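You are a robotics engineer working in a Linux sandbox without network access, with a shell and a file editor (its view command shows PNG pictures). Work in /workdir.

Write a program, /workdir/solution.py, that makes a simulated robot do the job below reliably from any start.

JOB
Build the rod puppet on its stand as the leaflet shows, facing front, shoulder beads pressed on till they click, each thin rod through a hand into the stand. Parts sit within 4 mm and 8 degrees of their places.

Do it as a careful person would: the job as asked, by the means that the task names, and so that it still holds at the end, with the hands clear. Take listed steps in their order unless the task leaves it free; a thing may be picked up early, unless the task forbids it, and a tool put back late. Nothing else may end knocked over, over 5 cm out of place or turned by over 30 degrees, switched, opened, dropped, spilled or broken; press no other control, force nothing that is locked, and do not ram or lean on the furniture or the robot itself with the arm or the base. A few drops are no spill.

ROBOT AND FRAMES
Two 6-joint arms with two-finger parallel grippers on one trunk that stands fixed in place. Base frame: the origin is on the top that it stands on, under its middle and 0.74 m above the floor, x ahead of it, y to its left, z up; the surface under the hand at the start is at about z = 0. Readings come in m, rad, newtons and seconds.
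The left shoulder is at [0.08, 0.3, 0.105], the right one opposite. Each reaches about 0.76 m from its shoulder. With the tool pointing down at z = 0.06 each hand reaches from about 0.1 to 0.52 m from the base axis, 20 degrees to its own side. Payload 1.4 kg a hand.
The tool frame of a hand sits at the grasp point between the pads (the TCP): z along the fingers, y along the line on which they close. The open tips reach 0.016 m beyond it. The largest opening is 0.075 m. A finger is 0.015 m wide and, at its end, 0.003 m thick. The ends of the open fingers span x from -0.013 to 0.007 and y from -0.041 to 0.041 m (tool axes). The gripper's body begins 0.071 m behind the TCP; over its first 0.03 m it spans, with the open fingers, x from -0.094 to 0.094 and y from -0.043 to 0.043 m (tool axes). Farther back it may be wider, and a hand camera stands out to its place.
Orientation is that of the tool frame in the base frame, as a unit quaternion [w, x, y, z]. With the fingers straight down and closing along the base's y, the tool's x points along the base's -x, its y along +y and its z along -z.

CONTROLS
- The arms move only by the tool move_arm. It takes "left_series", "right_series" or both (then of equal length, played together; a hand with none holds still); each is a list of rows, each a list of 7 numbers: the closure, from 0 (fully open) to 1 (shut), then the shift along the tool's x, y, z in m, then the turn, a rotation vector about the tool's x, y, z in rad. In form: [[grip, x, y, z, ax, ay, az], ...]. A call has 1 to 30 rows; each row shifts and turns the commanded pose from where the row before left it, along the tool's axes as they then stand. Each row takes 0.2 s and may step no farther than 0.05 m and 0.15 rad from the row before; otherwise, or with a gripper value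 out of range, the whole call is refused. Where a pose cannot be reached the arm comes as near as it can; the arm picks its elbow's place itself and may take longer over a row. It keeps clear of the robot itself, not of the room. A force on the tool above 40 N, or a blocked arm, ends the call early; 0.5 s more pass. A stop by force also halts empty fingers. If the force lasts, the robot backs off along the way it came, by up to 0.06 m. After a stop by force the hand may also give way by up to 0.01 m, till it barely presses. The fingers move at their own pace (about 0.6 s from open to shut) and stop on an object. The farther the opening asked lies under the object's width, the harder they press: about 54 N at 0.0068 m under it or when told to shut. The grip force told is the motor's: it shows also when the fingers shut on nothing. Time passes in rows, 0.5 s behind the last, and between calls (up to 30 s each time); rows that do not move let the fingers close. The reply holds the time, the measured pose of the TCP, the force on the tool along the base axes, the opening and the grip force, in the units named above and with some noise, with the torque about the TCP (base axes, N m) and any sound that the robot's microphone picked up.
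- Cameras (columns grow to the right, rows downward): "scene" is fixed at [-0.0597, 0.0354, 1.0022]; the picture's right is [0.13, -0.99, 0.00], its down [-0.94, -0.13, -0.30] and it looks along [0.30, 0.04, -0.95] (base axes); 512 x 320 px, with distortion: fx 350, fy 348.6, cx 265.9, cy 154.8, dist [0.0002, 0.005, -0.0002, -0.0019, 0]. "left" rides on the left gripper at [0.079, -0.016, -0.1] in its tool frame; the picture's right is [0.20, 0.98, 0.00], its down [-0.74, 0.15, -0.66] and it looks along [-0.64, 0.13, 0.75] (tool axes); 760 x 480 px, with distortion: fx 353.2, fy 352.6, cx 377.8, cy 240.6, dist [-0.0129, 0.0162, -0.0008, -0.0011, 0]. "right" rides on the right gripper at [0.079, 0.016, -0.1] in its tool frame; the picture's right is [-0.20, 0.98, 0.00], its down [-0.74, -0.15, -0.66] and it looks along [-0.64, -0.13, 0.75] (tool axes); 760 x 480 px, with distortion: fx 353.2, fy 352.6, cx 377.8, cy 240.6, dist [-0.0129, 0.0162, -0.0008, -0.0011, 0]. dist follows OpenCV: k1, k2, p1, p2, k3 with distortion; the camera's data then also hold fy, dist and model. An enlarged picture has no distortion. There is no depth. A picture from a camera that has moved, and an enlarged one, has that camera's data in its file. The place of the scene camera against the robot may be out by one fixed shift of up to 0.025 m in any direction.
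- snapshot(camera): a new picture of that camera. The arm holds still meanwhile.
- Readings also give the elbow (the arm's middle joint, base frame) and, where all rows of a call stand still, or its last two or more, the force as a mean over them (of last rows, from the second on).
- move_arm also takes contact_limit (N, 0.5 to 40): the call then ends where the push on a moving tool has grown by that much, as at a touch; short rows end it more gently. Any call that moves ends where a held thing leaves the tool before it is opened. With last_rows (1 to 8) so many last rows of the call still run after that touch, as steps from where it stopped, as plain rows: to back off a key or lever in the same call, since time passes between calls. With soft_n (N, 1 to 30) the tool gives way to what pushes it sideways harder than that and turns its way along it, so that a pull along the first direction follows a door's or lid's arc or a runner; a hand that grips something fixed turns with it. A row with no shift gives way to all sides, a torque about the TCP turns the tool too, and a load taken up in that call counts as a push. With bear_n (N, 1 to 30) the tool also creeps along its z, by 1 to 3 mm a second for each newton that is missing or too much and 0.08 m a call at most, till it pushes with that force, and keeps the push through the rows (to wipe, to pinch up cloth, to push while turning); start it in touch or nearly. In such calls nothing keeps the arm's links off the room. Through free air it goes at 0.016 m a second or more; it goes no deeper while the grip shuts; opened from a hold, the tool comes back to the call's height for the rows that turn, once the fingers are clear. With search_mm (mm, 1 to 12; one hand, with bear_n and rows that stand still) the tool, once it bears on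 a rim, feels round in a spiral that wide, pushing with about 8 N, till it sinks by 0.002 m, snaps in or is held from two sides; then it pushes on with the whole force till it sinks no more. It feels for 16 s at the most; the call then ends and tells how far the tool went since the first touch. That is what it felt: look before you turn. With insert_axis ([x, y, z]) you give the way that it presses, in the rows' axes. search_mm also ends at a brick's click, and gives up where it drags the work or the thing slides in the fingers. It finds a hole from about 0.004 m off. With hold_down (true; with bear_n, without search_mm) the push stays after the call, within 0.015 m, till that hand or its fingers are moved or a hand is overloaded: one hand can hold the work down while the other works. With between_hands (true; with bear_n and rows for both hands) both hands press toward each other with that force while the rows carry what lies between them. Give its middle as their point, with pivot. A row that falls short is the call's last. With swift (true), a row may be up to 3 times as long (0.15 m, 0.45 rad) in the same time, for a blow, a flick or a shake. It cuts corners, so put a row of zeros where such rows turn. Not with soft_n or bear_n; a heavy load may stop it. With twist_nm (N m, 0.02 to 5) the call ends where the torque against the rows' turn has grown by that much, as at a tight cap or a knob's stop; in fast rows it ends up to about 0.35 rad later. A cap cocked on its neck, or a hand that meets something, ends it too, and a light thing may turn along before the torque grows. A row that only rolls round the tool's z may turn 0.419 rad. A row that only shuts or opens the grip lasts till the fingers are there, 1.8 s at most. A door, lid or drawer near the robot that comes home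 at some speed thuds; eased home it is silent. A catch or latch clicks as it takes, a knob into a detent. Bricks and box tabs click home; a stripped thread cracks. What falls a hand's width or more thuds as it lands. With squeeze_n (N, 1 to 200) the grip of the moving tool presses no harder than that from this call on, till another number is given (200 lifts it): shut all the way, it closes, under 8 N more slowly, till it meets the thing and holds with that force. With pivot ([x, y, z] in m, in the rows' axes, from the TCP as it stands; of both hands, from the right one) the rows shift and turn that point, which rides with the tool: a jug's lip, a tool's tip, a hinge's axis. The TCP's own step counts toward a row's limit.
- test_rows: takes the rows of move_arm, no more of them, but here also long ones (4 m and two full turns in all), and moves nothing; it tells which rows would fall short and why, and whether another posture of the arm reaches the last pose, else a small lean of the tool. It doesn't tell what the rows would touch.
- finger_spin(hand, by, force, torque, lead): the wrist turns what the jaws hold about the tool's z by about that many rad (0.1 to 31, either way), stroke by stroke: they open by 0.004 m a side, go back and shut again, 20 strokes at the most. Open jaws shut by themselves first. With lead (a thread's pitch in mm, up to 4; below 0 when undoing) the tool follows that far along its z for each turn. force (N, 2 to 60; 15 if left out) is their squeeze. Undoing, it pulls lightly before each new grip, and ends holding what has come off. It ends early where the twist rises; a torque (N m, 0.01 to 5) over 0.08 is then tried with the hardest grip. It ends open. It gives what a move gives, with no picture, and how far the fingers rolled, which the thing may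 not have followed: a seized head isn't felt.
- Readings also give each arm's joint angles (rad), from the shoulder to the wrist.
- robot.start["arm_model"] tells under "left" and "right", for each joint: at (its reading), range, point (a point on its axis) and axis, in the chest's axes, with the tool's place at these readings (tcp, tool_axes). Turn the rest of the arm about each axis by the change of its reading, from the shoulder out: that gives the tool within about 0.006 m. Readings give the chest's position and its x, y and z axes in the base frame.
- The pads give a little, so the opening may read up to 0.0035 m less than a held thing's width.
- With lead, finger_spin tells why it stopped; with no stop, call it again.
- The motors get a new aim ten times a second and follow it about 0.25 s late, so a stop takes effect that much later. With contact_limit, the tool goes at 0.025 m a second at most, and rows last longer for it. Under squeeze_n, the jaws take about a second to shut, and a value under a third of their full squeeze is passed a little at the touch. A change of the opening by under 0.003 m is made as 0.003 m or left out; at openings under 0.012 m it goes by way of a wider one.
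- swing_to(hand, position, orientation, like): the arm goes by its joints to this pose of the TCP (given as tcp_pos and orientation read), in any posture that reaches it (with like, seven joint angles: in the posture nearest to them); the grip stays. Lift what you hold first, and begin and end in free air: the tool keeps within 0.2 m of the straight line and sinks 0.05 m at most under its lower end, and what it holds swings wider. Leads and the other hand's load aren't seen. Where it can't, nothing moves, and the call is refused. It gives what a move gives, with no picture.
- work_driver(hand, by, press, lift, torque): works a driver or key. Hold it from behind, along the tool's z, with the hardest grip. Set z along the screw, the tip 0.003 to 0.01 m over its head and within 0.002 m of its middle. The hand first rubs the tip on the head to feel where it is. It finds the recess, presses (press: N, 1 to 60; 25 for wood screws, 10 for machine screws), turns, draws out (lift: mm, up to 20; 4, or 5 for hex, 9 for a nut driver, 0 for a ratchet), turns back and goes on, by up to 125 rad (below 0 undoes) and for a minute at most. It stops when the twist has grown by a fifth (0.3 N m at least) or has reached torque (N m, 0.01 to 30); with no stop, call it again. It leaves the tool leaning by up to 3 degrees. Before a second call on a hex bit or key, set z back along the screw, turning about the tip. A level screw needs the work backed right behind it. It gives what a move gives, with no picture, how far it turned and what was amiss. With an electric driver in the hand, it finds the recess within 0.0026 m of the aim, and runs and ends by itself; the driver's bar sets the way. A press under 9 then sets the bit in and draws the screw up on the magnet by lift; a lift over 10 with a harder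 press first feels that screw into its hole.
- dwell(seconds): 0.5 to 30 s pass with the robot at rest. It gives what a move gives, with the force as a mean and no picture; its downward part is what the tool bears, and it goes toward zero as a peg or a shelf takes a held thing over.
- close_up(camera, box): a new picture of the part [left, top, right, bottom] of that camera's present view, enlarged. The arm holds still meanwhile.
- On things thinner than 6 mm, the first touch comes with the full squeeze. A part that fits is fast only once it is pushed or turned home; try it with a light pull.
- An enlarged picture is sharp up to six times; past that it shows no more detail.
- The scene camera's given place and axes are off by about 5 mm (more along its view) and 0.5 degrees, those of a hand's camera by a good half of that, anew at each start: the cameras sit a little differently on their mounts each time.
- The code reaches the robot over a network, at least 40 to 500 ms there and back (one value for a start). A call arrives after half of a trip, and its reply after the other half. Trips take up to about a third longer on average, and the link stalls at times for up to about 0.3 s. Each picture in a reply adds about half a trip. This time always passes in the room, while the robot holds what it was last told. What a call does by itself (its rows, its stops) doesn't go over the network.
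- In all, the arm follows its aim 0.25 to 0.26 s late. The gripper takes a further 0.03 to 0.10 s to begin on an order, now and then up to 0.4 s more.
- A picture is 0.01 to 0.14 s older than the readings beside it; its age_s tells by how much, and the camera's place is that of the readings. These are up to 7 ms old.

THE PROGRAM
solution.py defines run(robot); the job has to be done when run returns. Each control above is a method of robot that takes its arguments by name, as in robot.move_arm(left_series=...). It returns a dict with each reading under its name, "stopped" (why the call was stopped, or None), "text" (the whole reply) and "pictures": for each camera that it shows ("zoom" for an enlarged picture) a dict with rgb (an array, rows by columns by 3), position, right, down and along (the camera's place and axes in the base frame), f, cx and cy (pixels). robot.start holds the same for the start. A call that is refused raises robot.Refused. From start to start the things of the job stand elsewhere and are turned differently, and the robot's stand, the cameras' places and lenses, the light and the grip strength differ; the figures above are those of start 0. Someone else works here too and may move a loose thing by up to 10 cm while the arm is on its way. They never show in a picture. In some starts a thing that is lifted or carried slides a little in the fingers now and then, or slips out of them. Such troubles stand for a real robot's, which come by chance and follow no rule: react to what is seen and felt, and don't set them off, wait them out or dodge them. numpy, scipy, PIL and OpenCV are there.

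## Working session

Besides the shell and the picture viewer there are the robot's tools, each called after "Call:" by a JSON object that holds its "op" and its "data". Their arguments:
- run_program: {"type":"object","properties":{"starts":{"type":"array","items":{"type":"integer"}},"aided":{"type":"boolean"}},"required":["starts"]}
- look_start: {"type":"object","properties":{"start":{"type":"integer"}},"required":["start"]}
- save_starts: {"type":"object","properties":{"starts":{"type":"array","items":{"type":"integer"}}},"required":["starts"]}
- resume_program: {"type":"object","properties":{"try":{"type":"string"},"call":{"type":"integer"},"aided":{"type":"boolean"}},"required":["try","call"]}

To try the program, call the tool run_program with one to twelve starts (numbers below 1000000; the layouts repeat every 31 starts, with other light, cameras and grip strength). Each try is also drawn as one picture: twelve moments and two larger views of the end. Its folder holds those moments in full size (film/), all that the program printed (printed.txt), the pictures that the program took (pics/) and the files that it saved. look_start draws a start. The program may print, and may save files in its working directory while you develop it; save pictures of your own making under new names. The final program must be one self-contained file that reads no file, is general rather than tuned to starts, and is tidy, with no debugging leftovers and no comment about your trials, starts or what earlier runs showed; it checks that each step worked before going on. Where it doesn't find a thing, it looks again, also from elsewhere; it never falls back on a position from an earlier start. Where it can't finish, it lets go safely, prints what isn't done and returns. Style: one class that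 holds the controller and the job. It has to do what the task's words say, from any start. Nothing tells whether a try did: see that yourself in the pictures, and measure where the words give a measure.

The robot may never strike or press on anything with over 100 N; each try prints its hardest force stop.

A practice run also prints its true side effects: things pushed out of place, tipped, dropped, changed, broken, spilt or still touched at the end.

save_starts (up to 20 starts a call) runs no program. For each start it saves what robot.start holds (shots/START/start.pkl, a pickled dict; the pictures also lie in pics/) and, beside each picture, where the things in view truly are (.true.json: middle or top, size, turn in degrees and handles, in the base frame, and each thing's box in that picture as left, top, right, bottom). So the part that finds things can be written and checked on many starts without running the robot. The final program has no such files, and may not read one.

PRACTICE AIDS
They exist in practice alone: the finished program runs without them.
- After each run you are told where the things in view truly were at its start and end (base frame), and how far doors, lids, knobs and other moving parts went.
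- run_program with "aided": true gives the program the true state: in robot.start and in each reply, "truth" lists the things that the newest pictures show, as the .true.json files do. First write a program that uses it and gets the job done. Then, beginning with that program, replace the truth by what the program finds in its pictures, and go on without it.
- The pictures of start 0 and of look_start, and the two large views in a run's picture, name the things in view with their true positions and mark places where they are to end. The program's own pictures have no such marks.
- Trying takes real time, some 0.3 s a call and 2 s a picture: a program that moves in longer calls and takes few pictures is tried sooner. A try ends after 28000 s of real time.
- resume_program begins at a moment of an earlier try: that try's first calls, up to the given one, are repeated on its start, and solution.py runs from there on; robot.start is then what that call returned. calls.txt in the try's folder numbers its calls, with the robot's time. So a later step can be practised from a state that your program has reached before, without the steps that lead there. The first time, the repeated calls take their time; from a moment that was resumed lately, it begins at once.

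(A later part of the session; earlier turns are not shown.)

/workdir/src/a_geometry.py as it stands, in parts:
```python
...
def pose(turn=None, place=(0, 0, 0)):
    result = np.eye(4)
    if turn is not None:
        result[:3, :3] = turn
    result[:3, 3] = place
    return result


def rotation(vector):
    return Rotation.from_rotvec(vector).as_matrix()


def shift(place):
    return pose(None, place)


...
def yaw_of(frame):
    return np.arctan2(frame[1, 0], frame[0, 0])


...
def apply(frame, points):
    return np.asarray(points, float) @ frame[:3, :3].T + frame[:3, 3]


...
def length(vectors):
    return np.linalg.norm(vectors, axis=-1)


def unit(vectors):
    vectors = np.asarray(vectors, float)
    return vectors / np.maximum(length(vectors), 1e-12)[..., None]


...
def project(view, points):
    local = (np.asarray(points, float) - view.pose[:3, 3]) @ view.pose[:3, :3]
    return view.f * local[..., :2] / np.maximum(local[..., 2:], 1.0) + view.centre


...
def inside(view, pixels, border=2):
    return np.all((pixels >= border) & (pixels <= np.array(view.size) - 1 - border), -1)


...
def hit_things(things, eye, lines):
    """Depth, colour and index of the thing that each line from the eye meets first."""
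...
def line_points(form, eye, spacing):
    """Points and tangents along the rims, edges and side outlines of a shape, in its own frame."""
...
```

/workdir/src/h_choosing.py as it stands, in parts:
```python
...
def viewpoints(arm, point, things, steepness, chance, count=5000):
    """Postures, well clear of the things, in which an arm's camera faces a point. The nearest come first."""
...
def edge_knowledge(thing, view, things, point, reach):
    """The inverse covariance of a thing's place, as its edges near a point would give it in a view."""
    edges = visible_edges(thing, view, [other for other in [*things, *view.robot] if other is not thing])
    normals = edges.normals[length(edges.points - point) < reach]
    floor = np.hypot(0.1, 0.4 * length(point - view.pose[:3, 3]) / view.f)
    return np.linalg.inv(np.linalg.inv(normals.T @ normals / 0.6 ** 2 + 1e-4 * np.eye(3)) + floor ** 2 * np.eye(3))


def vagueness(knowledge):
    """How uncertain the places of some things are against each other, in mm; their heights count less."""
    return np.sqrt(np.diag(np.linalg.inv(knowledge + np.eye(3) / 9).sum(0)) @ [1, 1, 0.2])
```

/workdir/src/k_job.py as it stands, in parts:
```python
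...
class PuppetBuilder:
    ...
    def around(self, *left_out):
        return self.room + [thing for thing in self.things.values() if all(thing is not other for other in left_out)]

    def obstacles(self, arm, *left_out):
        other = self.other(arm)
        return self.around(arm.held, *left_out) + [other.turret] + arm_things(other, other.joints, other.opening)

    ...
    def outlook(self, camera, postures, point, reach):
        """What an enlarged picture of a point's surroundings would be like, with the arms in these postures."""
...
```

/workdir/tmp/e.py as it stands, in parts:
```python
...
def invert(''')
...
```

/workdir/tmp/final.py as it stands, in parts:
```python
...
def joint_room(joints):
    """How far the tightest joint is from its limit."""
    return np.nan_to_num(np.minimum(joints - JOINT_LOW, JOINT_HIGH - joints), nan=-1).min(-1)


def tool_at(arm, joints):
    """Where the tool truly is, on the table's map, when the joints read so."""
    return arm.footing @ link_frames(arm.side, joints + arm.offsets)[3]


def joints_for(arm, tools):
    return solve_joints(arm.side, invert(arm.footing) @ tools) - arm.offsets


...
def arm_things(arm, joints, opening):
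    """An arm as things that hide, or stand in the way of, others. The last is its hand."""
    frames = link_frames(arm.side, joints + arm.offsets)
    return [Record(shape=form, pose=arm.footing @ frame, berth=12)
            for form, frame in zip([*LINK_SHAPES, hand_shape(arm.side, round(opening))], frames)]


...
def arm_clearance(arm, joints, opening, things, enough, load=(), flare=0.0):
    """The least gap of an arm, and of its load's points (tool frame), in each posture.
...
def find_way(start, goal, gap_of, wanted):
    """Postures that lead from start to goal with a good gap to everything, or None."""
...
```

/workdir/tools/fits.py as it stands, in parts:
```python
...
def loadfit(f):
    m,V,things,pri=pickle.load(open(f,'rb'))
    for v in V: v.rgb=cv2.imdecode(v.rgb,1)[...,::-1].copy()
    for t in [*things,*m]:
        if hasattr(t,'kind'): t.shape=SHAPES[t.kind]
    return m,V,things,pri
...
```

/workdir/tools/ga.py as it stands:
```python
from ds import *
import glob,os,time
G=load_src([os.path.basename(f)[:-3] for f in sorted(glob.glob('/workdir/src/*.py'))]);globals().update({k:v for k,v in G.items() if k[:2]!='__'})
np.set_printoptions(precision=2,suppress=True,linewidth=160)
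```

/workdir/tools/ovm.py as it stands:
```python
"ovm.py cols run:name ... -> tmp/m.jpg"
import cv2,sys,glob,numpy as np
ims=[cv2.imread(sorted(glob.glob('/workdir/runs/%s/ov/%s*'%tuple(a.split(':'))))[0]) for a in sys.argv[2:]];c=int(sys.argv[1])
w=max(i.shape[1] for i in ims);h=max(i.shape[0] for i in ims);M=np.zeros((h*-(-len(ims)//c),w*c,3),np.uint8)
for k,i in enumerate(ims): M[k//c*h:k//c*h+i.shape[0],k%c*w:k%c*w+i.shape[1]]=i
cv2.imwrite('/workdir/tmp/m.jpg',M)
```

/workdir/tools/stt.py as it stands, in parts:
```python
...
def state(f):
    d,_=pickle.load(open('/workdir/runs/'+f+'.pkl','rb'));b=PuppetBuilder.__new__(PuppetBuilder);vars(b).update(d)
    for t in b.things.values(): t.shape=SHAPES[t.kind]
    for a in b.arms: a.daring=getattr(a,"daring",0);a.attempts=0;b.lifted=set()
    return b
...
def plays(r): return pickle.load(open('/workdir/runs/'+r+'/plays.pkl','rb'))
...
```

```bash
cd /workdir; cat tools/dev.py; cat tools/fits.py tools/stt.py; cat tools/st.sh tools/lg.sh
```

```text
"""dev harness: log.txt, fit overlays (ov/), state pickles per step (state_<step>.pkl) for resume (tmp/resume.txt = path of state)"""
import os
os.environ['OPENBLAS_NUM_THREADS']='1'
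from dv import overlay
from ga import *
import traceback
from judge import judge
cv2.setNumThreads(1)
S=Record(calls=0,t=0,n=0,reply=None,steps=0,plays=[],truths=[])
def log(*a):
    with open('log.txt','a') as f: print('%4d %4.0f'%(S.calls,S.t),*a,file=f)
def v(x,p=1): return '('+' '.join('%.*f'%(p,a) for a in np.ravel(x))+')'
class Spy:
    def __init__(s,r): s.r=r;s.start=r.start;s.Refused=r.Refused
    def __getattr__(s,n):
        def call(**k):
            try: r=getattr(s.r,n)(**k)
            except s.Refused as e: log('REFUSED',n,str(e)[:200]);raise
            S.calls+=1;S.t=r.get('t',S.t)
            if 'left_opening' in r: S.reply=r
            if r.get('truth'): S.truths.append((S.calls,n,r['truth']))
            if r.get('stopped'): log('STOPPED',r['stopped'])
            for l in r['text'].split('\n'):
                if any(w in l.lower() for w in('heard','short','clear of')): log('TEXT',l[:200])
            return r
        return call
def wrap(name,before=None,after=None):
    f=getattr(PuppetBuilder,name,None)
    if not f: return
    def g(b,*a,**k):
        if before: before(b,*a,**k)
        try: r=f(b,*a,**k)
        except Setback as e:
            if not hasattr(e,'seen'): e.seen=1;log('SETBACK',name,type(e).__name__,e)
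            raise
        if after: after(r,b,*a,**k)
        return r
    setattr(PuppetBuilder,name,g)
def force(arm): return v(S.reply[arm.side+'_contact_force'],0)
def ov(b,tag,things,views):
    os.makedirs('ov',exist_ok=True);ims=[]
    for w in views:
        im=(255*(w.rgb/255)**.8).astype(np.uint8)
        for t,c in zip(things[::-1],((0,255,255),(255,0,255),(0,255,0))):
            for p in project(w,visible_edges(t,w,[o for o in b.around()+w.robot if o is not t]).points): cv2.circle(im,(int(p[0]*16),int(p[1]*16)),16,c,-1,cv2.LINE_AA,4)
        ims.append(im[:,120:640] if im.shape[1]>700 else im)
    if ims: mont('ov/%04d_%s.jpg'%(S.calls,tag),ims,len(ims))
_fit=G['fit']
def fit2(m,views,things):
    p=[t.pose for t in m];dd=[t.doubt for t in m];_fit(m,views,things)
    if S.steps and m:
        os.makedirs('fits',exist_ok=True)
        V=[Record(**{**vars(w),'order':0,'sighting':0,'rgb':cv2.imencode('.jpg',w.rgb[...,::-1],[cv2.IMWRITE_JPEG_QUALITY,97,cv2.IMWRITE_JPEG_SAMPLING_FACTOR,cv2.IMWRITE_JPEG_SAMPLING_FACTOR_444])[1]}) for w in views]
        f='fits/%04d_%s.pkl'%(S.calls,m[-1].kind.replace(' ',''))
        if not os.path.exists(f): pickle.dump((m,V,things,list(zip(p,dd))),open(f,'wb'))
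        log('  fit',''.join(w.camera[0] for w in views),*['%s s%d/%d d%s r%s'%(t.kind,100*t.support,t.shown,v(t.pose[:3,3]-q[:3,3]),v(np.degrees(Rotation.from_matrix(t.pose[:3,:3]@q[:3,:3].T).as_rotvec()))) for t,q in zip(m,p)]);ov(S.b,m[-1].kind.replace(' ',''),m,views)
G['fit']=fit2
def save(b,name):
    S.steps+=1
    r=b.robot;b.robot=None;f='state_%s.pkl'%name.replace(' ','_');pickle.dump((vars(b),S.calls),open(f+'2'*os.path.exists(f),'wb'));b.robot=r;log('=== STEP',name,'cpu %.0f'%time.process_time())
def pl(p,b,n): log('plan',n,p.arm.side,'tilt %d w%d cost %.1f at%s'%(np.degrees(np.arcsin(p.grip.tool[2,0])),p.grip.width,p.cost,v(p.start[:3,3],0)),'spot'+v(p.spot[:2,3],0) if getattr(p,'spot',None) is not None else '','turn %s %.0f'%(p.turn.name,np.degrees(p.turn.heading-yaw_of(b.things[p.turn.name].pose))) if p.turn else '')
wrap('persist',lambda b,f,*a:f.__name__=='g' or save(b,f.__name__[0]+' '+(a or ['end'])[0]));wrap('forget',lambda b,t:log('FORGET',t.kind));wrap('plan',None,pl);wrap('plan_turn',None,pl)
wrap('find',None,lambda r,b,n,*a,**k:log('find',n,n in b.things,r and ('%.2f'%r.merit,v(r.pose[:3,3],0))))
wrap('explore',None,lambda r,b,V,h:log('explore',len(h),[(w.camera,getattr(w,'located',0)) for w in r]))
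wrap('carry',None,lambda r,b,arm,f,h,*a,**k:log('  carry %.1f'%h,v(upright(0,0,yaw_of(f))[:3,:3]@r),'F',force(arm),'op %.1f'%arm.opening))
wrap('pick',None,lambda r,b,p:log('picked op %.1f'%p.arm.opening,'off',v(apply(p.arm.grip@p.grip.tool,PAD)-PAD)))
wrap('measure',None,lambda r,b,arm,par,m,*a:log(' measured',v(arm.held.pose[:3,3]-r[:3,3]),'tilt',v(np.degrees(arm.held.pose[:2,2])),v(np.degrees(r[:2,2]))))
def hm(r,b,n):
    o=invert(b.seat_of(n))@b.things[n].pose
    log('home',n,'top',v(o[:2,2]*115),'h %.1f'%o[2,3],'' if STEPS[n].kind in ROUND else 'yaw %.1f'%np.degrees(yaw_of(o)),'| yaws',*['%.0f'%np.degrees(yaw_of(invert(b.things['stand'].pose)@b.things[k].pose)) for k in('torso','red arm','blue arm','head') if k in b.built],'| true',report(b))
wrap('check_seat',None,hm);wrap('is_in',None,lambda r,*a:log('is_in',r));wrap('press',None,lambda r,*a:log('press',r))
def report(b,full=False):
    if not S.truths: return ''
    return judge(S.truths,full)
_al=G['align']
def al(view,*a):
    p=view.pose;_al(view,*a)
    if length((view.pose-p)[:3,3])>6: log('  align',view.camera,v((view.pose-p)[:3,3]))
G['align']=al
wrap('let_go',lambda b,*a:log('let go'))
_cm=G['chest_mark']
def cm(*a):
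    r=_cm(*a);log('chest %.2f'%r);return r
G['chest_mark']=cm
_play=PuppetBuilder.play
def play2(b,arm,P,*a,**k):
    q0,c0=arm.joints,arm.command
    try: return _play(b,arm,P,*a,**k)
    finally:
        r=S.reply;S.plays.append(dict(call=S.calls,side=arm.side,q0=q0,c0=c0,P=np.array(P),q=arm.joints,F=r[arm.side+'_contact_force'],T=r[arm.side+'_ft_torque'],raw=r[arm.side+'_joint angles'],by=[f.name for f in traceback.extract_stack() if f.filename=='src'],held=arm.held and arm.held.kind,text=r['text'],other=b.other(arm).joints))
PuppetBuilder.play=play2
del run
def run(robot):
    r=Spy(robot)
    try:
        if robot.start.get('t',99)>1:
            w=open('/workdir/tmp/resume.txt').read().split();k=os.getcwd().split('start')[1].split('_')[0]
            d,S.calls=pickle.load(open('/workdir/runs/'+[x for x in w if x.split('/')[0].split('start')[1].split('_')[0]==k][0],'rb'))
            b=S.b=PuppetBuilder.__new__(PuppetBuilder);vars(b).update(d);b.robot=r
            for t in b.things.values(): t.shape=SHAPES[t.kind]
            for a in b.arms: a.daring=getattr(a,"daring",0);a.attempts=0;b.lifted=set()
            b.take_readings(r.dwell(seconds=0.5))
        else:
            b=S.b=PuppetBuilder(r)
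            if not os.path.exists('/workdir/tmp/exp.py'): b.look_around()
        if os.path.exists('/workdir/tmp/exp.py'): exec(open('/workdir/tmp/exp.py').read(),{**globals(),'b':b});return
        b.build();b.clear_hands();r.snapshot(camera='scene');print('done');log('END',report(b,True))
    except Exception as e:
        log('ERROR',[(f.name,f.lineno) for f in traceback.extract_tb(e.__traceback__) if f.filename=="src"],repr(e));print(b.built[-1:],repr(e))
    pickle.dump(S.plays,open('plays.pkl','wb'));pickle.dump(S.truths,open('truths.pkl','wb'))
from ga import *
def loadfit(f):
    m,V,things,pri=pickle.load(open(f,'rb'))
    for v in V: v.rgb=cv2.imdecode(v.rgb,1)[...,::-1].copy()
    for t in [*things,*m]:
        if hasattr(t,'kind'): t.shape=SHAPES[t.kind]
    return m,V,things,pri
def draw(things,w,others,size=380):
    E=[visible_edges(t,w,[o for o in others+w.robot if o is not t]) for t in things];P=project(w,E[-1].points)
    if len(P)<3: return np.zeros((size,size,3),np.uint8)
    m=(P.min(0)+P.max(0))/2;k=size/(np.ptp(P,axis=0).max()*1.25+8);A=np.array([[k,0,size/2-k*m[0]],[0,k,size/2-k*m[1]]])
    im=cv2.warpAffine(w.rgb,A,(size,size),flags=cv2.INTER_CUBIC);im=(255*(im/255)**0.75).astype(np.uint8)
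    for e in E:
        for p in project(w,e.points)@A[:,:2].T+A[:,2]: cv2.circle(im,(int(p[0]*16),int(p[1]*16)),14,(0,255,255),-1,cv2.LINE_AA,4)
    return im
from ga import *
def state(f):
    d,_=pickle.load(open('/workdir/runs/'+f+'.pkl','rb'));b=PuppetBuilder.__new__(PuppetBuilder);vars(b).update(d)
    for t in b.things.values(): t.shape=SHAPES[t.kind]
    for a in b.arms: a.daring=getattr(a,"daring",0);a.attempts=0;b.lifted=set()
    return b
def tilt(T): return np.degrees(np.arcsin(T[2,0]))
def plays(r): return pickle.load(open('/workdir/runs/'+r+'/plays.pkl','rb'))
np.set_printoptions(precision=2,suppress=True,linewidth=170)
#!/bin/bash
# st.sh NNN : measures per step and setbacks
for d in $(ls -dv /workdir/runs/$1_start*); do [ -f $d/log.txt ] || continue; echo -n "${d##*start}: "; awk '/=== STEP/{if(n)printf "%s%d%s ",n,c,(p>1||(p&&!c)?"p"p:"");n=($5=="s"?"f":"")substr($6,1,3)(($6=="first"||$6=="second")?substr($7,1,1):"");sub("fir","1",n);sub("sec","2",n);c=0;p=0}/measured/{c++}/picked/{p++}END{printf "%s%d p%d\n",n,c,p}' $d/log.txt; grep -E "SETBACK|FORGET|ERROR|REFUSED|STOPPED|TEXT|SHUN" $d/log.txt | grep -v "heard: snap" | cut -c1-4,10-${3:-130} | head -${2:-8}; done
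#!/bin/bash
# lg.sh run from to : compact log
awk -v a=$2 -v b=$3 '$1+0>=a && $1+0<=b' /workdir/runs/$1/log.txt | cut -c1-4,10-190 | sed 's/ F (.*op.*//; s/-0\.0/0/g; s/\b0\.0\b/0/g' | tr -s ' ' | awk '{if($2=="carry"){$1="";$2="";printf " >%s",$0}else printf "\n%s",$0}' | tr -s ' '; echo
```

```bash
cd /workdir; ls runs/023_start23/fits | head -80 | tr '\n' ' '; grep -n -i "setback\|!!\|missing" runs/023_start23/log.txt | head -40
```

```text
0066_mainrod.pkl 0070_mainrod.pkl 0076_mainrod.pkl 0083_mainrod.pkl 0086_mainrod.pkl 0102_mainrod.pkl 0114_skirt.pkl 0118_skirt.pkl 0125_skirt.pkl 0128_skirt.pkl 0129_skirt.pkl 0132_skirt.pkl 0133_skirt.pkl 0136_skirt.pkl 0140_skirt.pkl 0147_skirt.pkl 0156_skirt.pkl 0160_skirt.pkl 0168_skirt.pkl 0177_skirt.pkl 0182_skirt.pkl 0211_skirt.pkl 0222_sash.pkl 0226_sash.pkl 0264_sash.pkl 0268_sash.pkl 0315_sash.pkl 0319_sash.pkl 0362_sash.pkl 0366_sash.pkl 0396_sash.pkl 0400_sash.pkl 0445_sash.pkl 0449_sash.pkl 0485_sash.pkl 0489_sash.pkl 0519_sash.pkl 0523_sash.pkl 0566_sash.pkl 0570_sash.pkl 0606_sash.pkl 0610_sash.pkl 0645_sash.pkl 0649_sash.pkl 0687_sash.pkl 0691_sash.pkl 46: 128  250 SETBACK measure Setback the main rod is not seen
49: 132  254 SETBACK measure Setback the main rod is not seen
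52: 136  258 SETBACK measure Setback the main rod is not seen
100: 226  427 SETBACK pick Missing the sash is not where it was
113: 268  500 SETBACK pick Missing the sash is not where it was
130: 319  594 SETBACK pick Missing the sash is not where it was
147: 366  681 SETBACK pick Missing the sash is not where it was
158: 400  729 SETBACK pick Missing the sash is not where it was
175: 449  815 SETBACK pick Missing the sash is not where it was
188: 489  880 SETBACK pick Missing the sash is not where it was
199: 523  927 SETBACK pick Missing the sash is not where it was
216: 570 1005 SETBACK pick Missing the sash is not where it was
229: 610 1069 SETBACK pick Missing the sash is not where it was
242: 649 1130 SETBACK pick Missing the sash is not where it was
257: 691 1203 SETBACK pick Missing the sash is not where it was
258: 691 1203 ERROR [('build', 2320), ('persist', 2305), ('add_part', 2274), ('fetch', 2261), ('pick', 1946), ('inspect', 1931)] Missing('the sash is not where it was')
```

```bash
cd /workdir/tools; export OPENBLAS_NUM_THREADS=1; cat > ../tmp/t1.py <<'E'
import sys;sys.path.insert(0,'/workdir/tools')
from fits import *
from stt import *
for f in ['0226_sash','0222_sash','0128_skirt']:
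    m,V,things,pri=loadfit('/workdir/runs/023_start23/fits/%s.pkl'%f)
    for w in V:
        eye=w.pose[:3,3]
        for t in m:
            al=[o for o in things+w.robot if o is not t]
            pts=apply(t.pose,line_points(t.shape,apply(invert(t.pose),eye),3)[0])
            d,c,i=hit_things(al,eye,unit(pts-eye))
            hid=d<length(pts-eye)-0.3
            print(f,w.camera,'eye',eye,t.kind,t.pose[:3,3],'inside',inside(w,project(w,pts)).mean(),[(k,getattr(al[k],'kind',None),al[k].pose[:3,3].round(),(i[hid]==k).sum(),d[hid][i[hid]==k].mean().round()) for k in set(i[hid])],len(pts),len(things),len(w.robot))
E
python ../tmp/t1.py; cd ..; tools/lg.sh 023_start23 120 140;tools/lg.sh 023_start23 212 230; python tools/ovm.py 3 023_start23:0222 023_start23:0226 023_start23:0128
```

```text
0226_sash right eye [  20.24 -110.49   31.1 ] sash [ 155.47 -102.71   -0.1 ] inside 1.0 [(np.int64(16), 'crown', array([  63., -114.,    0.]), np.int64(456), np.float64(31.0))] 456 20 9
0222_sash right eye [  20.37 -113.26   64.67] sash [ 155.47 -102.71    0.06] inside 1.0 [(np.int64(16), 'crown', array([  63., -114.,    0.]), np.int64(24), np.float64(49.0))] 456 20 9
0128_skirt left eye [225.25 -68.94 262.17] main rod [ 295.73 -182.07    6.43] inside 0.0 [(np.int64(12), 'skirt', array([ 293., -179.,  213.]), np.int64(2), np.float64(112.0)), (np.int64(5), 'stand', array([ 296., -182.,    0.]), np.int64(44), np.float64(267.0))] 142 21 9
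0128_skirt left eye [225.25 -68.94 262.17] skirt [ 293.19 -179.17  213.07] inside 0.9072463768115943 [(np.int64(24), None, array([ 291., -175.,  285.]), np.int64(2), np.float64(127.0))] 345 21 9

 121 picked op 38.1 off (0.9 0 0.3)
 125 fit l skirt s85/168 d(0.1 1.2 1.3) r(0.6 0.1 0)
 128 fit l main rod s0/0 d(0 0 0) r(0 0 0) skirt s82/191 d(-0.9 1.9 0.6) r(1.2 0.6 0)
 128 SETBACK measure Setback the main rod is not seen
 129 fit l skirt s86/168 d(-1.0 1.9 0.4) r(1.4 0.8 0)
 132 fit l main rod s0/0 d(0 0 0) r(0 0 0) skirt s83/191 d(-0.8 1.5 0.3) r(1.1 0.6 0)
 132 SETBACK measure Setback the main rod is not seen
 133 fit l skirt s87/169 d(-1.0 1.9 0.2) r(1.5 0.8 0)
 136 fit l main rod s0/0 d(0 0 0) r(0 0 0) skirt s83/191 d(-0.7 1.5 0.2) r(1.2 0.6 0)
 136 SETBACK measure Setback the main rod is not seen
 140 fit l skirt s68/169 d(-1.1 -0.6 0.1) r(-0.5 0.8 0)
 140 fit l skirt s68/169 d(-1.5 -0.9 0) r(-0.6 1.1 0)

 216 plan sash right tilt -48 w39 cost 5.3 at(155 -103 -0) 
 222 fit r sash s52/260 d(0.3 0.1 0.2) r(0 0 0)
 222 fit r sash s52/260 d(-0.1 0 0.4) r(0 0 0)
 226 fit r sash s0/0 d(0 0 0) r(0 0 0)
 226 fit r sash s0/0 d(0 0 0) r(0 0 0)
 226 SETBACK pick Missing the sash is not where it was
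 226 FORGET sash
```

View /workdir/tmp/m.jpg

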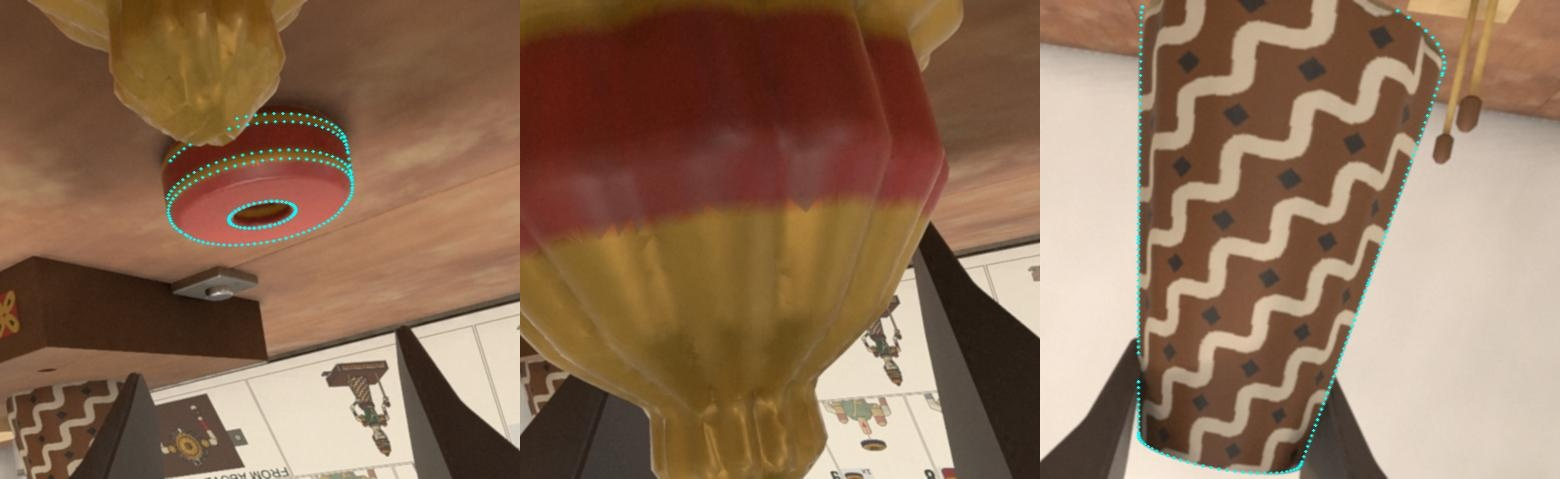

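```bash
cd /workdir/tools; export OPENBLAS_NUM_THREADS=1; cat > ../tmp/t2.py <<'E'
import sys;sys.path.insert(0,'/workdir/tools')
from fits import *
from stt import *
b=state('023_start23/state_a_skirt')
P=plays('023_start23')
p=[p for p in P if p['call']==127][0]
L,R=b.arms
L.joints=p['q'];R.joints=p['other'];L.opening=38
m,V,things,pri=loadfit('/workdir/runs/023_start23/fits/0128_skirt.pkl')
for a in b.arms: a.tool=tool_at(a,a.joints)
L.held=b.things['skirt'];L.held.pose=m[1].pose;L.grip=invert(L.tool)@L.held.pose
print(L.joints,R.joints,R.rest,R.opening)
arm=L;depth=170
path = joints_for(arm, np.array([shift(-down * UP) @ arm.tool for down in np.linspace(0, depth + HOVER, 4)]))
swept = [part for joints in path[joint_room(path) > -0.5] for part in arm_things(arm, joints, WIDEST)]
point=apply(b.things['main rod'].pose,(0,0,190))
po=viewpoints(R,point,b.obstacles(R)+swept,0.7,b.chance)
print(len(po))
things=b.obstacles(R)
print('start gap',arm_clearance(R,R.joints[None],R.opening,things,50))
for t in things: 
    g=arm_clearance(R,R.joints[None],R.opening,[t],50)
    if g<30: print(getattr(t,'kind',None),t.pose[:3,3],g)
for q in po[:120:12]:
    t0=time.time()
    w=find_way(R.joints,q,lambda j,e:arm_clearance(R,j,R.opening,things,e),28)
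    print(q,w and len(w),time.time()-t0)
print(b.scene.pose[:3,3])
for c in ['left','right','scene']:
    v=b.outlook(c,[L.joints,R.joints],point,55)
    g=np.array([edge_knowledge(t,v,b.around(),at,r) for t,at,r in [(b.things['main rod'],point,18),(L.held,L.held.pose[:3,3],44)]]);print(c,vagueness(g))
E
python ../tmp/t2.py
```

```text
[-1.15  0.34  1.09  0.63 -0.01 -0.07] [-1.09 -0.6   1.76  1.45  0.    0.  ] [-1.1  -0.6   1.75  1.45  0.    0.  ] 27.5
0
start gap [49.83]
[-152.1  -164.6  1053.97]
left 4.46585070790402
right 6.290023220293795
scene 4.69763657343328
```

```bash
cd /workdir/tools; export OPENBLAS_NUM_THREADS=1; cat >> ../tmp/t2.py <<'E'
def cands(arm, point, steepness, chance, count=5000):
    back = chance.normal(size=(count, 3))
    back[:, 2] = steepness * np.abs(back[:, 2])
    along, distance = -unit(back), np.sort(chance.uniform(140, 520, count))
    right = unit(np.cross(along, chance.normal(size=(count, 3))))
    cameras = np.tile(np.eye(4), (count, 1, 1))
    aside = rotation(chance.uniform((-0.36, -0.4, 0), (0, 0.4, 0), (count, 3)))
    cameras[:, :3, :3] = np.stack([right, np.cross(along, right), along], -1) @ aside
    cameras[:, :3, 3] = point - along * distance[:, None]
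    joints = joints_for(arm, cameras @ invert(arm.mount))
    return joints[joint_room(joints) > 0.12]
J=cands(R,point,0.7,b.chance,20000);print(len(J))
R.daring=100
g1=arm_clearance(R,J,WIDEST,b.obstacles(R),60);g2=arm_clearance(R,J,WIDEST,swept,60)
R.daring=0
g3=arm_clearance(R,J,WIDEST,[],60)
for th in (15,25,35,45): print(th,(g1>th).sum(),(g2>th).sum(),(g3>th).sum(),((g1>th)&(g2>th)&(g3>15)).sum(),((g1>th)&(g2>th)&(g3>th)).sum())
E
python ../tmp/t2.py
```

```text
[-1.15  0.34  1.09  0.63 -0.01 -0.07] [-1.09 -0.6   1.76  1.45  0.    0.  ] [-1.1  -0.6   1.75  1.45  0.    0.  ] 27.5
0
start gap [49.83]
[-152.1  -164.6  1053.97]
left 4.46585070790402
right 6.290023220293795
scene 4.69763657343328
418
15 36 3 328 2 2
25 19 0 304 0 0
35 1 0 280 0 0
45 0 0 242 0 0
```

```bash
cd /workdir/tools; export OPENBLAS_NUM_THREADS=1; cat >> ../tmp/t2.py <<'E'
t0=time.time()
J=b.chance.uniform(JOINT_LOW+0.12,JOINT_HIGH-0.12,(60000,6))
C=tool_at(R,J)@R.mount
loc=np.einsum('ni,nij->nj',point-C[:,:3,3],C[:,:3,:3]);d=length(loc)
ok=(loc[:,2]>0)&(np.abs(loc[:,0])<0.8*loc[:,2])&(loc[:,1]>-0.55*loc[:,2])&(loc[:,1]<0.05*loc[:,2])&(d>140)&(d<560)&(C[:,2,3]>point[2])
J=J[ok];d=d[ok];print(len(J),time.time()-t0)
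R.daring=100
g1=arm_clearance(R,J,WIDEST,b.obstacles(R),60);g2=arm_clearance(R,J,WIDEST,swept,60)
R.daring=0
g3=arm_clearance(R,J,WIDEST,[],60)
for th in (15,25,35,45): print(th,(g1>th).sum(),(g2>th).sum(),(g3>th).sum(),((g1>th)&(g2>th)&(g3>15)).sum(),((g1>th)&(g2>th)&(g3>th)).sum())
k=(g1>35)&(g2>35)&(g3>20);print(np.sort(d[k]));print(J[k][np.argsort(d[k])][:10])
for t in b.obstacles(R):
    R.daring=100;g=arm_clearance(R,J,WIDEST,[t],50)
    print(getattr(t,'kind',None),t.pose[:3,3],(g<35).sum())
print(np.degrees(yaw_of(b.things['stand'].pose)))
E
python ../tmp/t2.py | tail -n +13
```

```text
144 0.07862210273742676
15 53 35 63 11 11
25 44 25 58 8 7
35 29 16 53 5 4
45 21 14 47 5 3
[364.39 367.84 388.36 503.43]
[[ 0.89 -1.35  1.86  1.11  0.    1.05]
 [ 0.86 -1.22  1.63  1.36 -0.25  1.31]
 [ 0.68 -1.29  1.61  1.32  0.01  0.94]
 [ 0.46 -1.23  1.24  1.36  0.16  1.52]]
None [0. 0. 0.] 13
None [ 295.73 -182.06    0.43] 0
None [ 295.73 -182.06    0.43] 0
None [ 295.73 -182.06    0.43] 0
leaflet [445.97 -70.69   0.51] 0
stand [ 295.73 -182.06    0.43] 0
rod holder [ 507.73 -352.05    0.09] 0
main rod [ 295.73 -182.07    6.43] 20
thin rod [ 512.31 -349.67    7.35] 0
thin rod [ 554.9  -406.06    7.13] 0
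arm holder [ 300.4  -412.72    0.2 ] 0
red arm [ 268.32 -385.74   72.92] 0
blue arm [ 343.14 -418.     72.72] 0
skirt [ 293.19 -179.17  213.07] 69
torso [ 90.02 124.3    0.05] 0
head [-103.94   29.15   -0.01] 0
crown [  63.32 -113.53    0.09] 0
sash [ 155.18 -102.78   -0.1 ] 0
collar [98.3  12.42 -0.2 ] 0
bead [ 526.66 -502.77    0.08] 0
bead [ 386.93 -598.43    0.01] 0
None [ 81.8  311.07  -0.6 ] 0
None [117.09 208.86 353.81] 0
None [211.4   -6.49 445.21] 5
None [238.6 -64.9 408.2] 19
None [ 290.59 -175.31  287.38] 105
-144.36962223086212
```

```bash
cd /workdir; for k in 19 20; do echo == $k; grep -E "home (first|second) thin|plan (first|second) thin|=== STEP. *a (first|second) thin" runs/023_start$k/log.txt | cut -c1-4,10-120; done; ls runs/023_start19 | head -40 | tr '\n' ' '; cat tools/judge.py
```

```text
== 19
 634 === STEP a first thin rod cpu 128
 639 plan first thin rod right tilt -53 w12 cost 4.3 at(334 -482 7)  
 692 home first thin rod top (-1.1 2.2) h 0.0  | yaws -2 0 0 -0 | true 
 692 === STEP a second thin rod cpu 138
 697 plan second thin rod right tilt -42 w12 cost 3.8 at(306 -546 7)  
 752 home second thin rod top (0.1 -0.3) h 0.0  | yaws -1 1 3 -0 | true 
 752 === STEP a first thin rod cpu 151
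 754 home first thin rod top (-1.0 3.3) h 0.0  | yaws -1 2 2 -0 | true 
 758 plan first thin rod right tilt 35 w12 cost 1.4 at(291 -160 6)  turn first thin rod 0
 780 home first thin rod top (0.6 2.9) h 0.0  | yaws -1 1 3 -0 | true 
 780 === STEP a second thin rod cpu 158
 783 home second thin rod top (0.1 -0.1) h 0.0  | yaws -2 0 3 -0 | true 
 788 === STEP a first thin rod cpu 164
 790 home first thin rod top (0.8 2.9) h 0.0  | yaws -0 1 4 2 | true 
 795 plan first thin rod right tilt 35 w12 cost 1.4 at(291 -160 6)  turn first thin rod 0
 818 home first thin rod top (0.2 3.7) h 0.0  | yaws -1 2 3 2 | true 
 823 plan first thin rod right tilt 35 w12 cost 1.4 at(291 -160 6)  turn first thin rod 0
 845 home first thin rod top (-0.5 4.4) h 0.0  | yaws -1 3 3 2 | true 
 850 plan first thin rod right tilt 35 w12 cost 1.4 at(291 -160 6)  turn first thin rod 0
 872 home first thin rod top (0.2 4.5) h 0.0  | yaws -2 3 3 2 | true 
 877 plan first thin rod right tilt 35 w12 cost 1.4 at(291 -160 6)  turn first thin rod 0
 898 home first thin rod top (-0.1 4.1) h 0.0  | yaws -1 2 3 2 | true 
 898 === STEP a second thin rod cpu 189
 901 home second thin rod top (0.1 -0.4) h 0.0  | yaws -1 2 2 2 | true 
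 906 === STEP a first thin rod cpu 194
 908 home first thin rod top (-0.2 3.5) h 0.0  | yaws -1 2 3 2 | true 
 914 plan first thin rod right tilt 35 w12 cost 1.4 at(291 -160 6)  turn first thin rod 0
 935 home first thin rod top (0.0 3.4) h 0.0  | yaws -1 2 3 2 | true 
 940 plan first thin rod right tilt 35 w12 cost 1.4 at(291 -160 6)  turn first thin rod 0
 962 home first thin rod top (0.5 3.0) h 0.0  | yaws -2 2 2 2 | true 
 962 === STEP a second thin rod cpu 206
 965 home second thin rod top (0.0 -0.5) h 0.0  | yaws -2 3 3 2 | true 
== 20
 633 === STEP a first thin rod cpu 120
 638 plan first thin rod left tilt -59 w12 cost 6.0 at(312 -242 7)  
 697 home first thin rod top (-0.5 -1.5) h 0.0  | yaws 1 -1 5 0 | true 
 697 === STEP a second thin rod cpu 135
 702 plan second thin rod right tilt -42 w12 cost 4.4 at(315 -312 7)  
 779 home second thin rod top (1.7 2.3) h -0.0  | yaws -4 -6 3 0 | true 
 783 plan second thin rod right tilt -42 w12 cost 1.7 at(252 38 6)  turn second thin rod 0
 807 home second thin rod top (1.7 2.7) h -0.0  | yaws -3 -6 3 0 | true 
 807 === STEP a first thin rod cpu 156
 809 home first thin rod top (-1.3 -1.0) h 0.0  | yaws -3 -3 3 0 | true 
 809 === STEP a second thin rod cpu 158
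 811 home second thin rod top (1.3 2.6) h -0.0  | yaws -3 -3 3 0 | true 
 813 plan second thin rod right tilt -42 w12 cost 1.7 at(252 38 6)  turn second thin rod 0
 835 home second thin rod top (1.8 3.2) h -0.0  | yaws -3 -3 3 0 | true 
 837 plan second thin rod right tilt -42 w12 cost 1.7 at(252 38 6)  turn second thin rod 0
 857 home second thin rod top (2.3 2.6) h -0.0  | yaws -3 -3 3 0 | true 
 864 === STEP a first thin rod cpu 173
 866 home first thin rod top (-0.7 -1.0) h 0.0  | yaws -2 -3 4 -1 | true 
 866 === STEP a second thin rod cpu 175
 868 home second thin rod top (2.4 1.5) h -0.0  | yaws -2 -3 3 -1 | true 
 871 plan second thin rod right tilt -42 w12 cost 1.7 at(252 38 6)  turn second thin rod 0
 892 home second thin rod top (2.5 1.6) h -0.0  | yaws -3 -3 3 -1 | true 
 896 === STEP a first thin rod cpu 184
 898 home first thin rod top (-0.5 -1.1) h 0.0  | yaws -3 -3 3 -1 | true 
 898 === STEP a second thin rod cpu 186
 900 home second thin rod top (3.1 1.1) h -0.0  | yaws -3 -3 3 -1 | true 
 904 plan second thin rod right tilt -42 w12 cost 1.7 at(252 38 6)  turn second thin rod 0
 927 home second thin rod top (3.3 0.7) h -0.0  | yaws -4 -3 2 -1 | true 
 930 plan second thin rod right tilt -42 w12 cost 1.7 at(252 38 6)  turn second thin rod 0
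 951 home second thin rod top (0.3 0.8) h -0.0  | yaws -3 -3 2 -1 | true 
calls.txt film film.png fits log.txt ov pics plays.pkl printed.txt solution.py state_a_blue_arm.pkl state_a_collar.pkl state_a_crown.pkl state_a_crown.pkl2 state_a_first_bead.pkl state_a_first_thin_rod.pkl state_a_first_thin_rod.pkl2 state_a_head.pkl state_a_head.pkl2 state_a_main_rod.pkl state_a_red_arm.pkl state_a_sash.pkl state_a_second_bead.pkl state_a_second_thin_rod.pkl state_a_second_thin_rod.pkl2 state_a_skirt.pkl state_a_torso.pkl state_s_torso.pkl state_s_torso.pkl2 truths.pkl "dev only: the truth of aided runs against the puppet's proper pose"
import numpy as np
def judge(truths,full=False):
    last={}
    for c,n,T in truths:
        names={t['name'] for t in T}
        for k in names:
            new=[t for t in T if t['name']==k]
            old=[o for o in last.get(k,[]) if all(np.linalg.norm(np.subtract(o['centre'],t['centre']))>.02 for t in new)]
            last[k]=(new+old)[:2 if('thin' in k or 'bead' in k) else 1]
    get=lambda w:[t for k,v in last.items() if w in k for t in v]
    if not get('leaflet'): return 'no leaflet'
    y0=get('leaflet')[0]['yaw'];w=lambda a:(a+180)%360-180
    out=' '.join('%d'%w(t['yaw']-y0) for k in('torso','red-cuffed','blue-cuffed','head') for t in get(k) if t['centre'][2]>.12)
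    a=np.radians(y0-90);R=np.array([[np.cos(a),np.sin(a)],[-np.sin(a),np.cos(a)]])
    col=[t['centre'][:2] for k,z in(('skirt',.06),('main rod',0),('sash',.1)) for t in get(k) if t['centre'][2]>z]
    if len(col)==3:
        c=np.mean(col,0)
        for t in get('thin'):
            p=R@(np.array(t['centre'][:2])-c)*1000
            if np.abs(p).max()<60: out+=' rod%+d(%.1f %.1f z%d t%d)'%(np.sign(p[1]),p[0]-46,p[1]-41*np.sign(p[1]),t['centre'][2]*1000-70,t['tilt'])
        if full:
            for k,z in(('main rod',101),('skirt',65),('sash',111),('torso',144),('red-cuffed',133),('blue-cuffed',133),('bead',171),('collar',174),('head',216),('crown',261)):
                for t in get(k):
                    d=np.linalg.norm(np.array(t['centre'][:2])-c)*1000-{'red-cuffed':42,'blue-cuffed':42,'bead':29,'head':2.5}.get(k,0)
                    if abs(t['centre'][2]*1000-z)>1.1 or abs(d)>2.5 or t['tilt']>3: out+=' !%s dz%d r%.0f t%d'%(k,t['centre'][2]*1000-z,d,t['tilt'])
    return out
```

```bash
cd /workdir; grep -h END runs/022_start*/log.txt | cut -c1-260; for k in 17 18 21 24 25 26; do echo == $k; grep -E "home (first|second) thin" runs/023_start$k/log.txt | cut -c1-4,10-100; done; ls shots | tr '\n' ' '
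```

```text
 761 1324 END 1 -1 1 2 rod-1(-1.9 1.4 z0 t0) rod+1(-2.3 -1.7 z0 t1)
 735 1344 END -2 -3 2 0 rod+1(-0.3 -1.4 z0 t1) rod-1(-1.6 -0.6 z0 t1)
 778 1462 END 0 -3 3 0 rod-1(-2.1 0.4 z0 t1) rod+1(-1.8 -0.6 z0 t2)
 678 1141 END 0 -4 3 1 rod-1(-2.2 -0.7 z0 t0) rod+1(-0.8 -0.9 z0 t1)
 700 1205 END -1 -3 3 -1 rod-1(-2.1 0.4 z0 t0) rod+1(-0.6 -1.4 z0 t0)
 707 1494 END 0 -1 1 3 rod-1(-1.3 1.5 z0 t1) rod+1(-1.5 -2.6 z0 t1)
 750 1316 END -1 -3 1 -2 rod-1(-3.0 -0.1 z0 t2) rod+1(-1.6 -1.9 z0 t1)
 776 1391 END 0 1 1 0 rod-1(-2.3 1.4 z0 t1) rod+1(-1.6 -1.6 z0 t1)
 673 1331 END -2 -7 1 -4 rod-1(-3.1 -1.8 z0 t2) rod+1(-1.0 -1.5 z0 t0)
== 17
 762 home first thin rod top (-1.0 -2.0) h -0.0  | yaws -0 -4 -0 2 | true 
 825 home second thin rod top (-0.6 -1.4) h 0.0  | yaws -1 -5 -0 2 | true 
 827 home first thin rod top (-0.8 -2.1) h -0.0  | yaws -1 -4 -0 2 | true 
 829 home second thin rod top (-0.5 -1.5) h 0.0  | yaws -1 -4 -0 2 | true 
== 18
 706 home first thin rod top (-0.0 1.4) h 0.0  | yaws -1 -1 3 0 | true 
 773 home second thin rod top (0.5 -0.4) h 0.0  | yaws -2 -2 0 0 | true 
 775 home first thin rod top (0.3 1.7) h 0.0  | yaws -2 -0 0 0 | true 
 777 home second thin rod top (0.5 -0.6) h 0.0  | yaws -2 -0 1 0 | true 
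== 21
 714 home first thin rod top (-0.8 -0.2) h 0.0  | yaws 1 -3 -6 0 | true 
 787 home second thin rod top (-0.0 1.4) h 0.0  | yaws -1 -5 1 0 | true 
 789 home first thin rod top (-2.7 -1.6) h 0.0  | yaws -1 -5 1 0 | true 
 814 home first thin rod top (-0.8 -0.2) h 0.0  | yaws -2 -4 0 0 | true 
 816 home second thin rod top (-0.5 1.1) h 0.0  | yaws -1 -4 1 0 | true 
 823 home first thin rod top (-1.1 -0.1) h 0.0  | yaws -1 -4 1 -2 | true 
 825 home second thin rod top (-0.2 1.0) h 0.0  | yaws -1 -4 1 -2 | true 
== 24
 791 home first thin rod top (-0.0 -2.5) h 0.0  | yaws -1 -3 -3 1 | true 
 874 home second thin rod top (1.7 1.5) h 0.0  | yaws -4 -6 2 1 | true 
 876 home first thin rod top (-0.9 -3.5) h 0.0  | yaws -3 -5 2 1 | true 
 898 home first thin rod top (-1.2 -1.3) h 0.0  | yaws -3 -2 3 1 | true 
 902 home second thin rod top (1.5 2.2) h 0.0  | yaws -3 -2 2 1 | true 
 908 home first thin rod top (-1.0 -1.2) h 0.0  | yaws -3 -2 2 -3 | true 
 910 home second thin rod top (1.9 1.1) h 0.0  | yaws -3 -2 2 -3 | true 
== 25
 714 home first thin rod top (0.7 -0.1) h 0.0  | yaws -1 -1 1 -1 | true 
 771 home second thin rod top (0.5 1.6) h 0.0  | yaws -1 -0 2 -1 | true 
 773 home first thin rod top (0.7 0.2) h 0.0  | yaws -1 -1 2 -1 | true 
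 775 home second thin rod top (0.6 1.6) h 0.0  | yaws -0 -1 2 -1 | true 
== 26
 718 home first thin rod top (-2.8 0.6) h 0.0  | yaws -2 -2 1 -0 | true 
 742 home first thin rod top (-2.2 -1.8) h 0.0  | yaws -2 -3 1 -0 | true 
 825 home second thin rod top (1.9 -0.2) h 0.0  | yaws -3 -4 -0 -0 | true 
 827 home first thin rod top (-2.8 -1.7) h 0.0  | yaws -6 -3 -3 -0 | true 
 853 home first thin rod top (-2.3 -1.2) h 0.0  | yaws -2 -3 1 -0 | true 
 855 home second thin rod top (1.9 0.2) h 0.0  | yaws -2 -3 0 -0 | true 
 861 home first thin rod top (-2.3 -1.3) h 0.0  | yaws -2 -2 0 -1 | true 
 863 home second thin rod top (1.9 0.1) h 0.0  | yaws -2 -2 0 -1 | true 
0 1 10 11 12 13 14 2 3 4 5 6 7 8 9 
```

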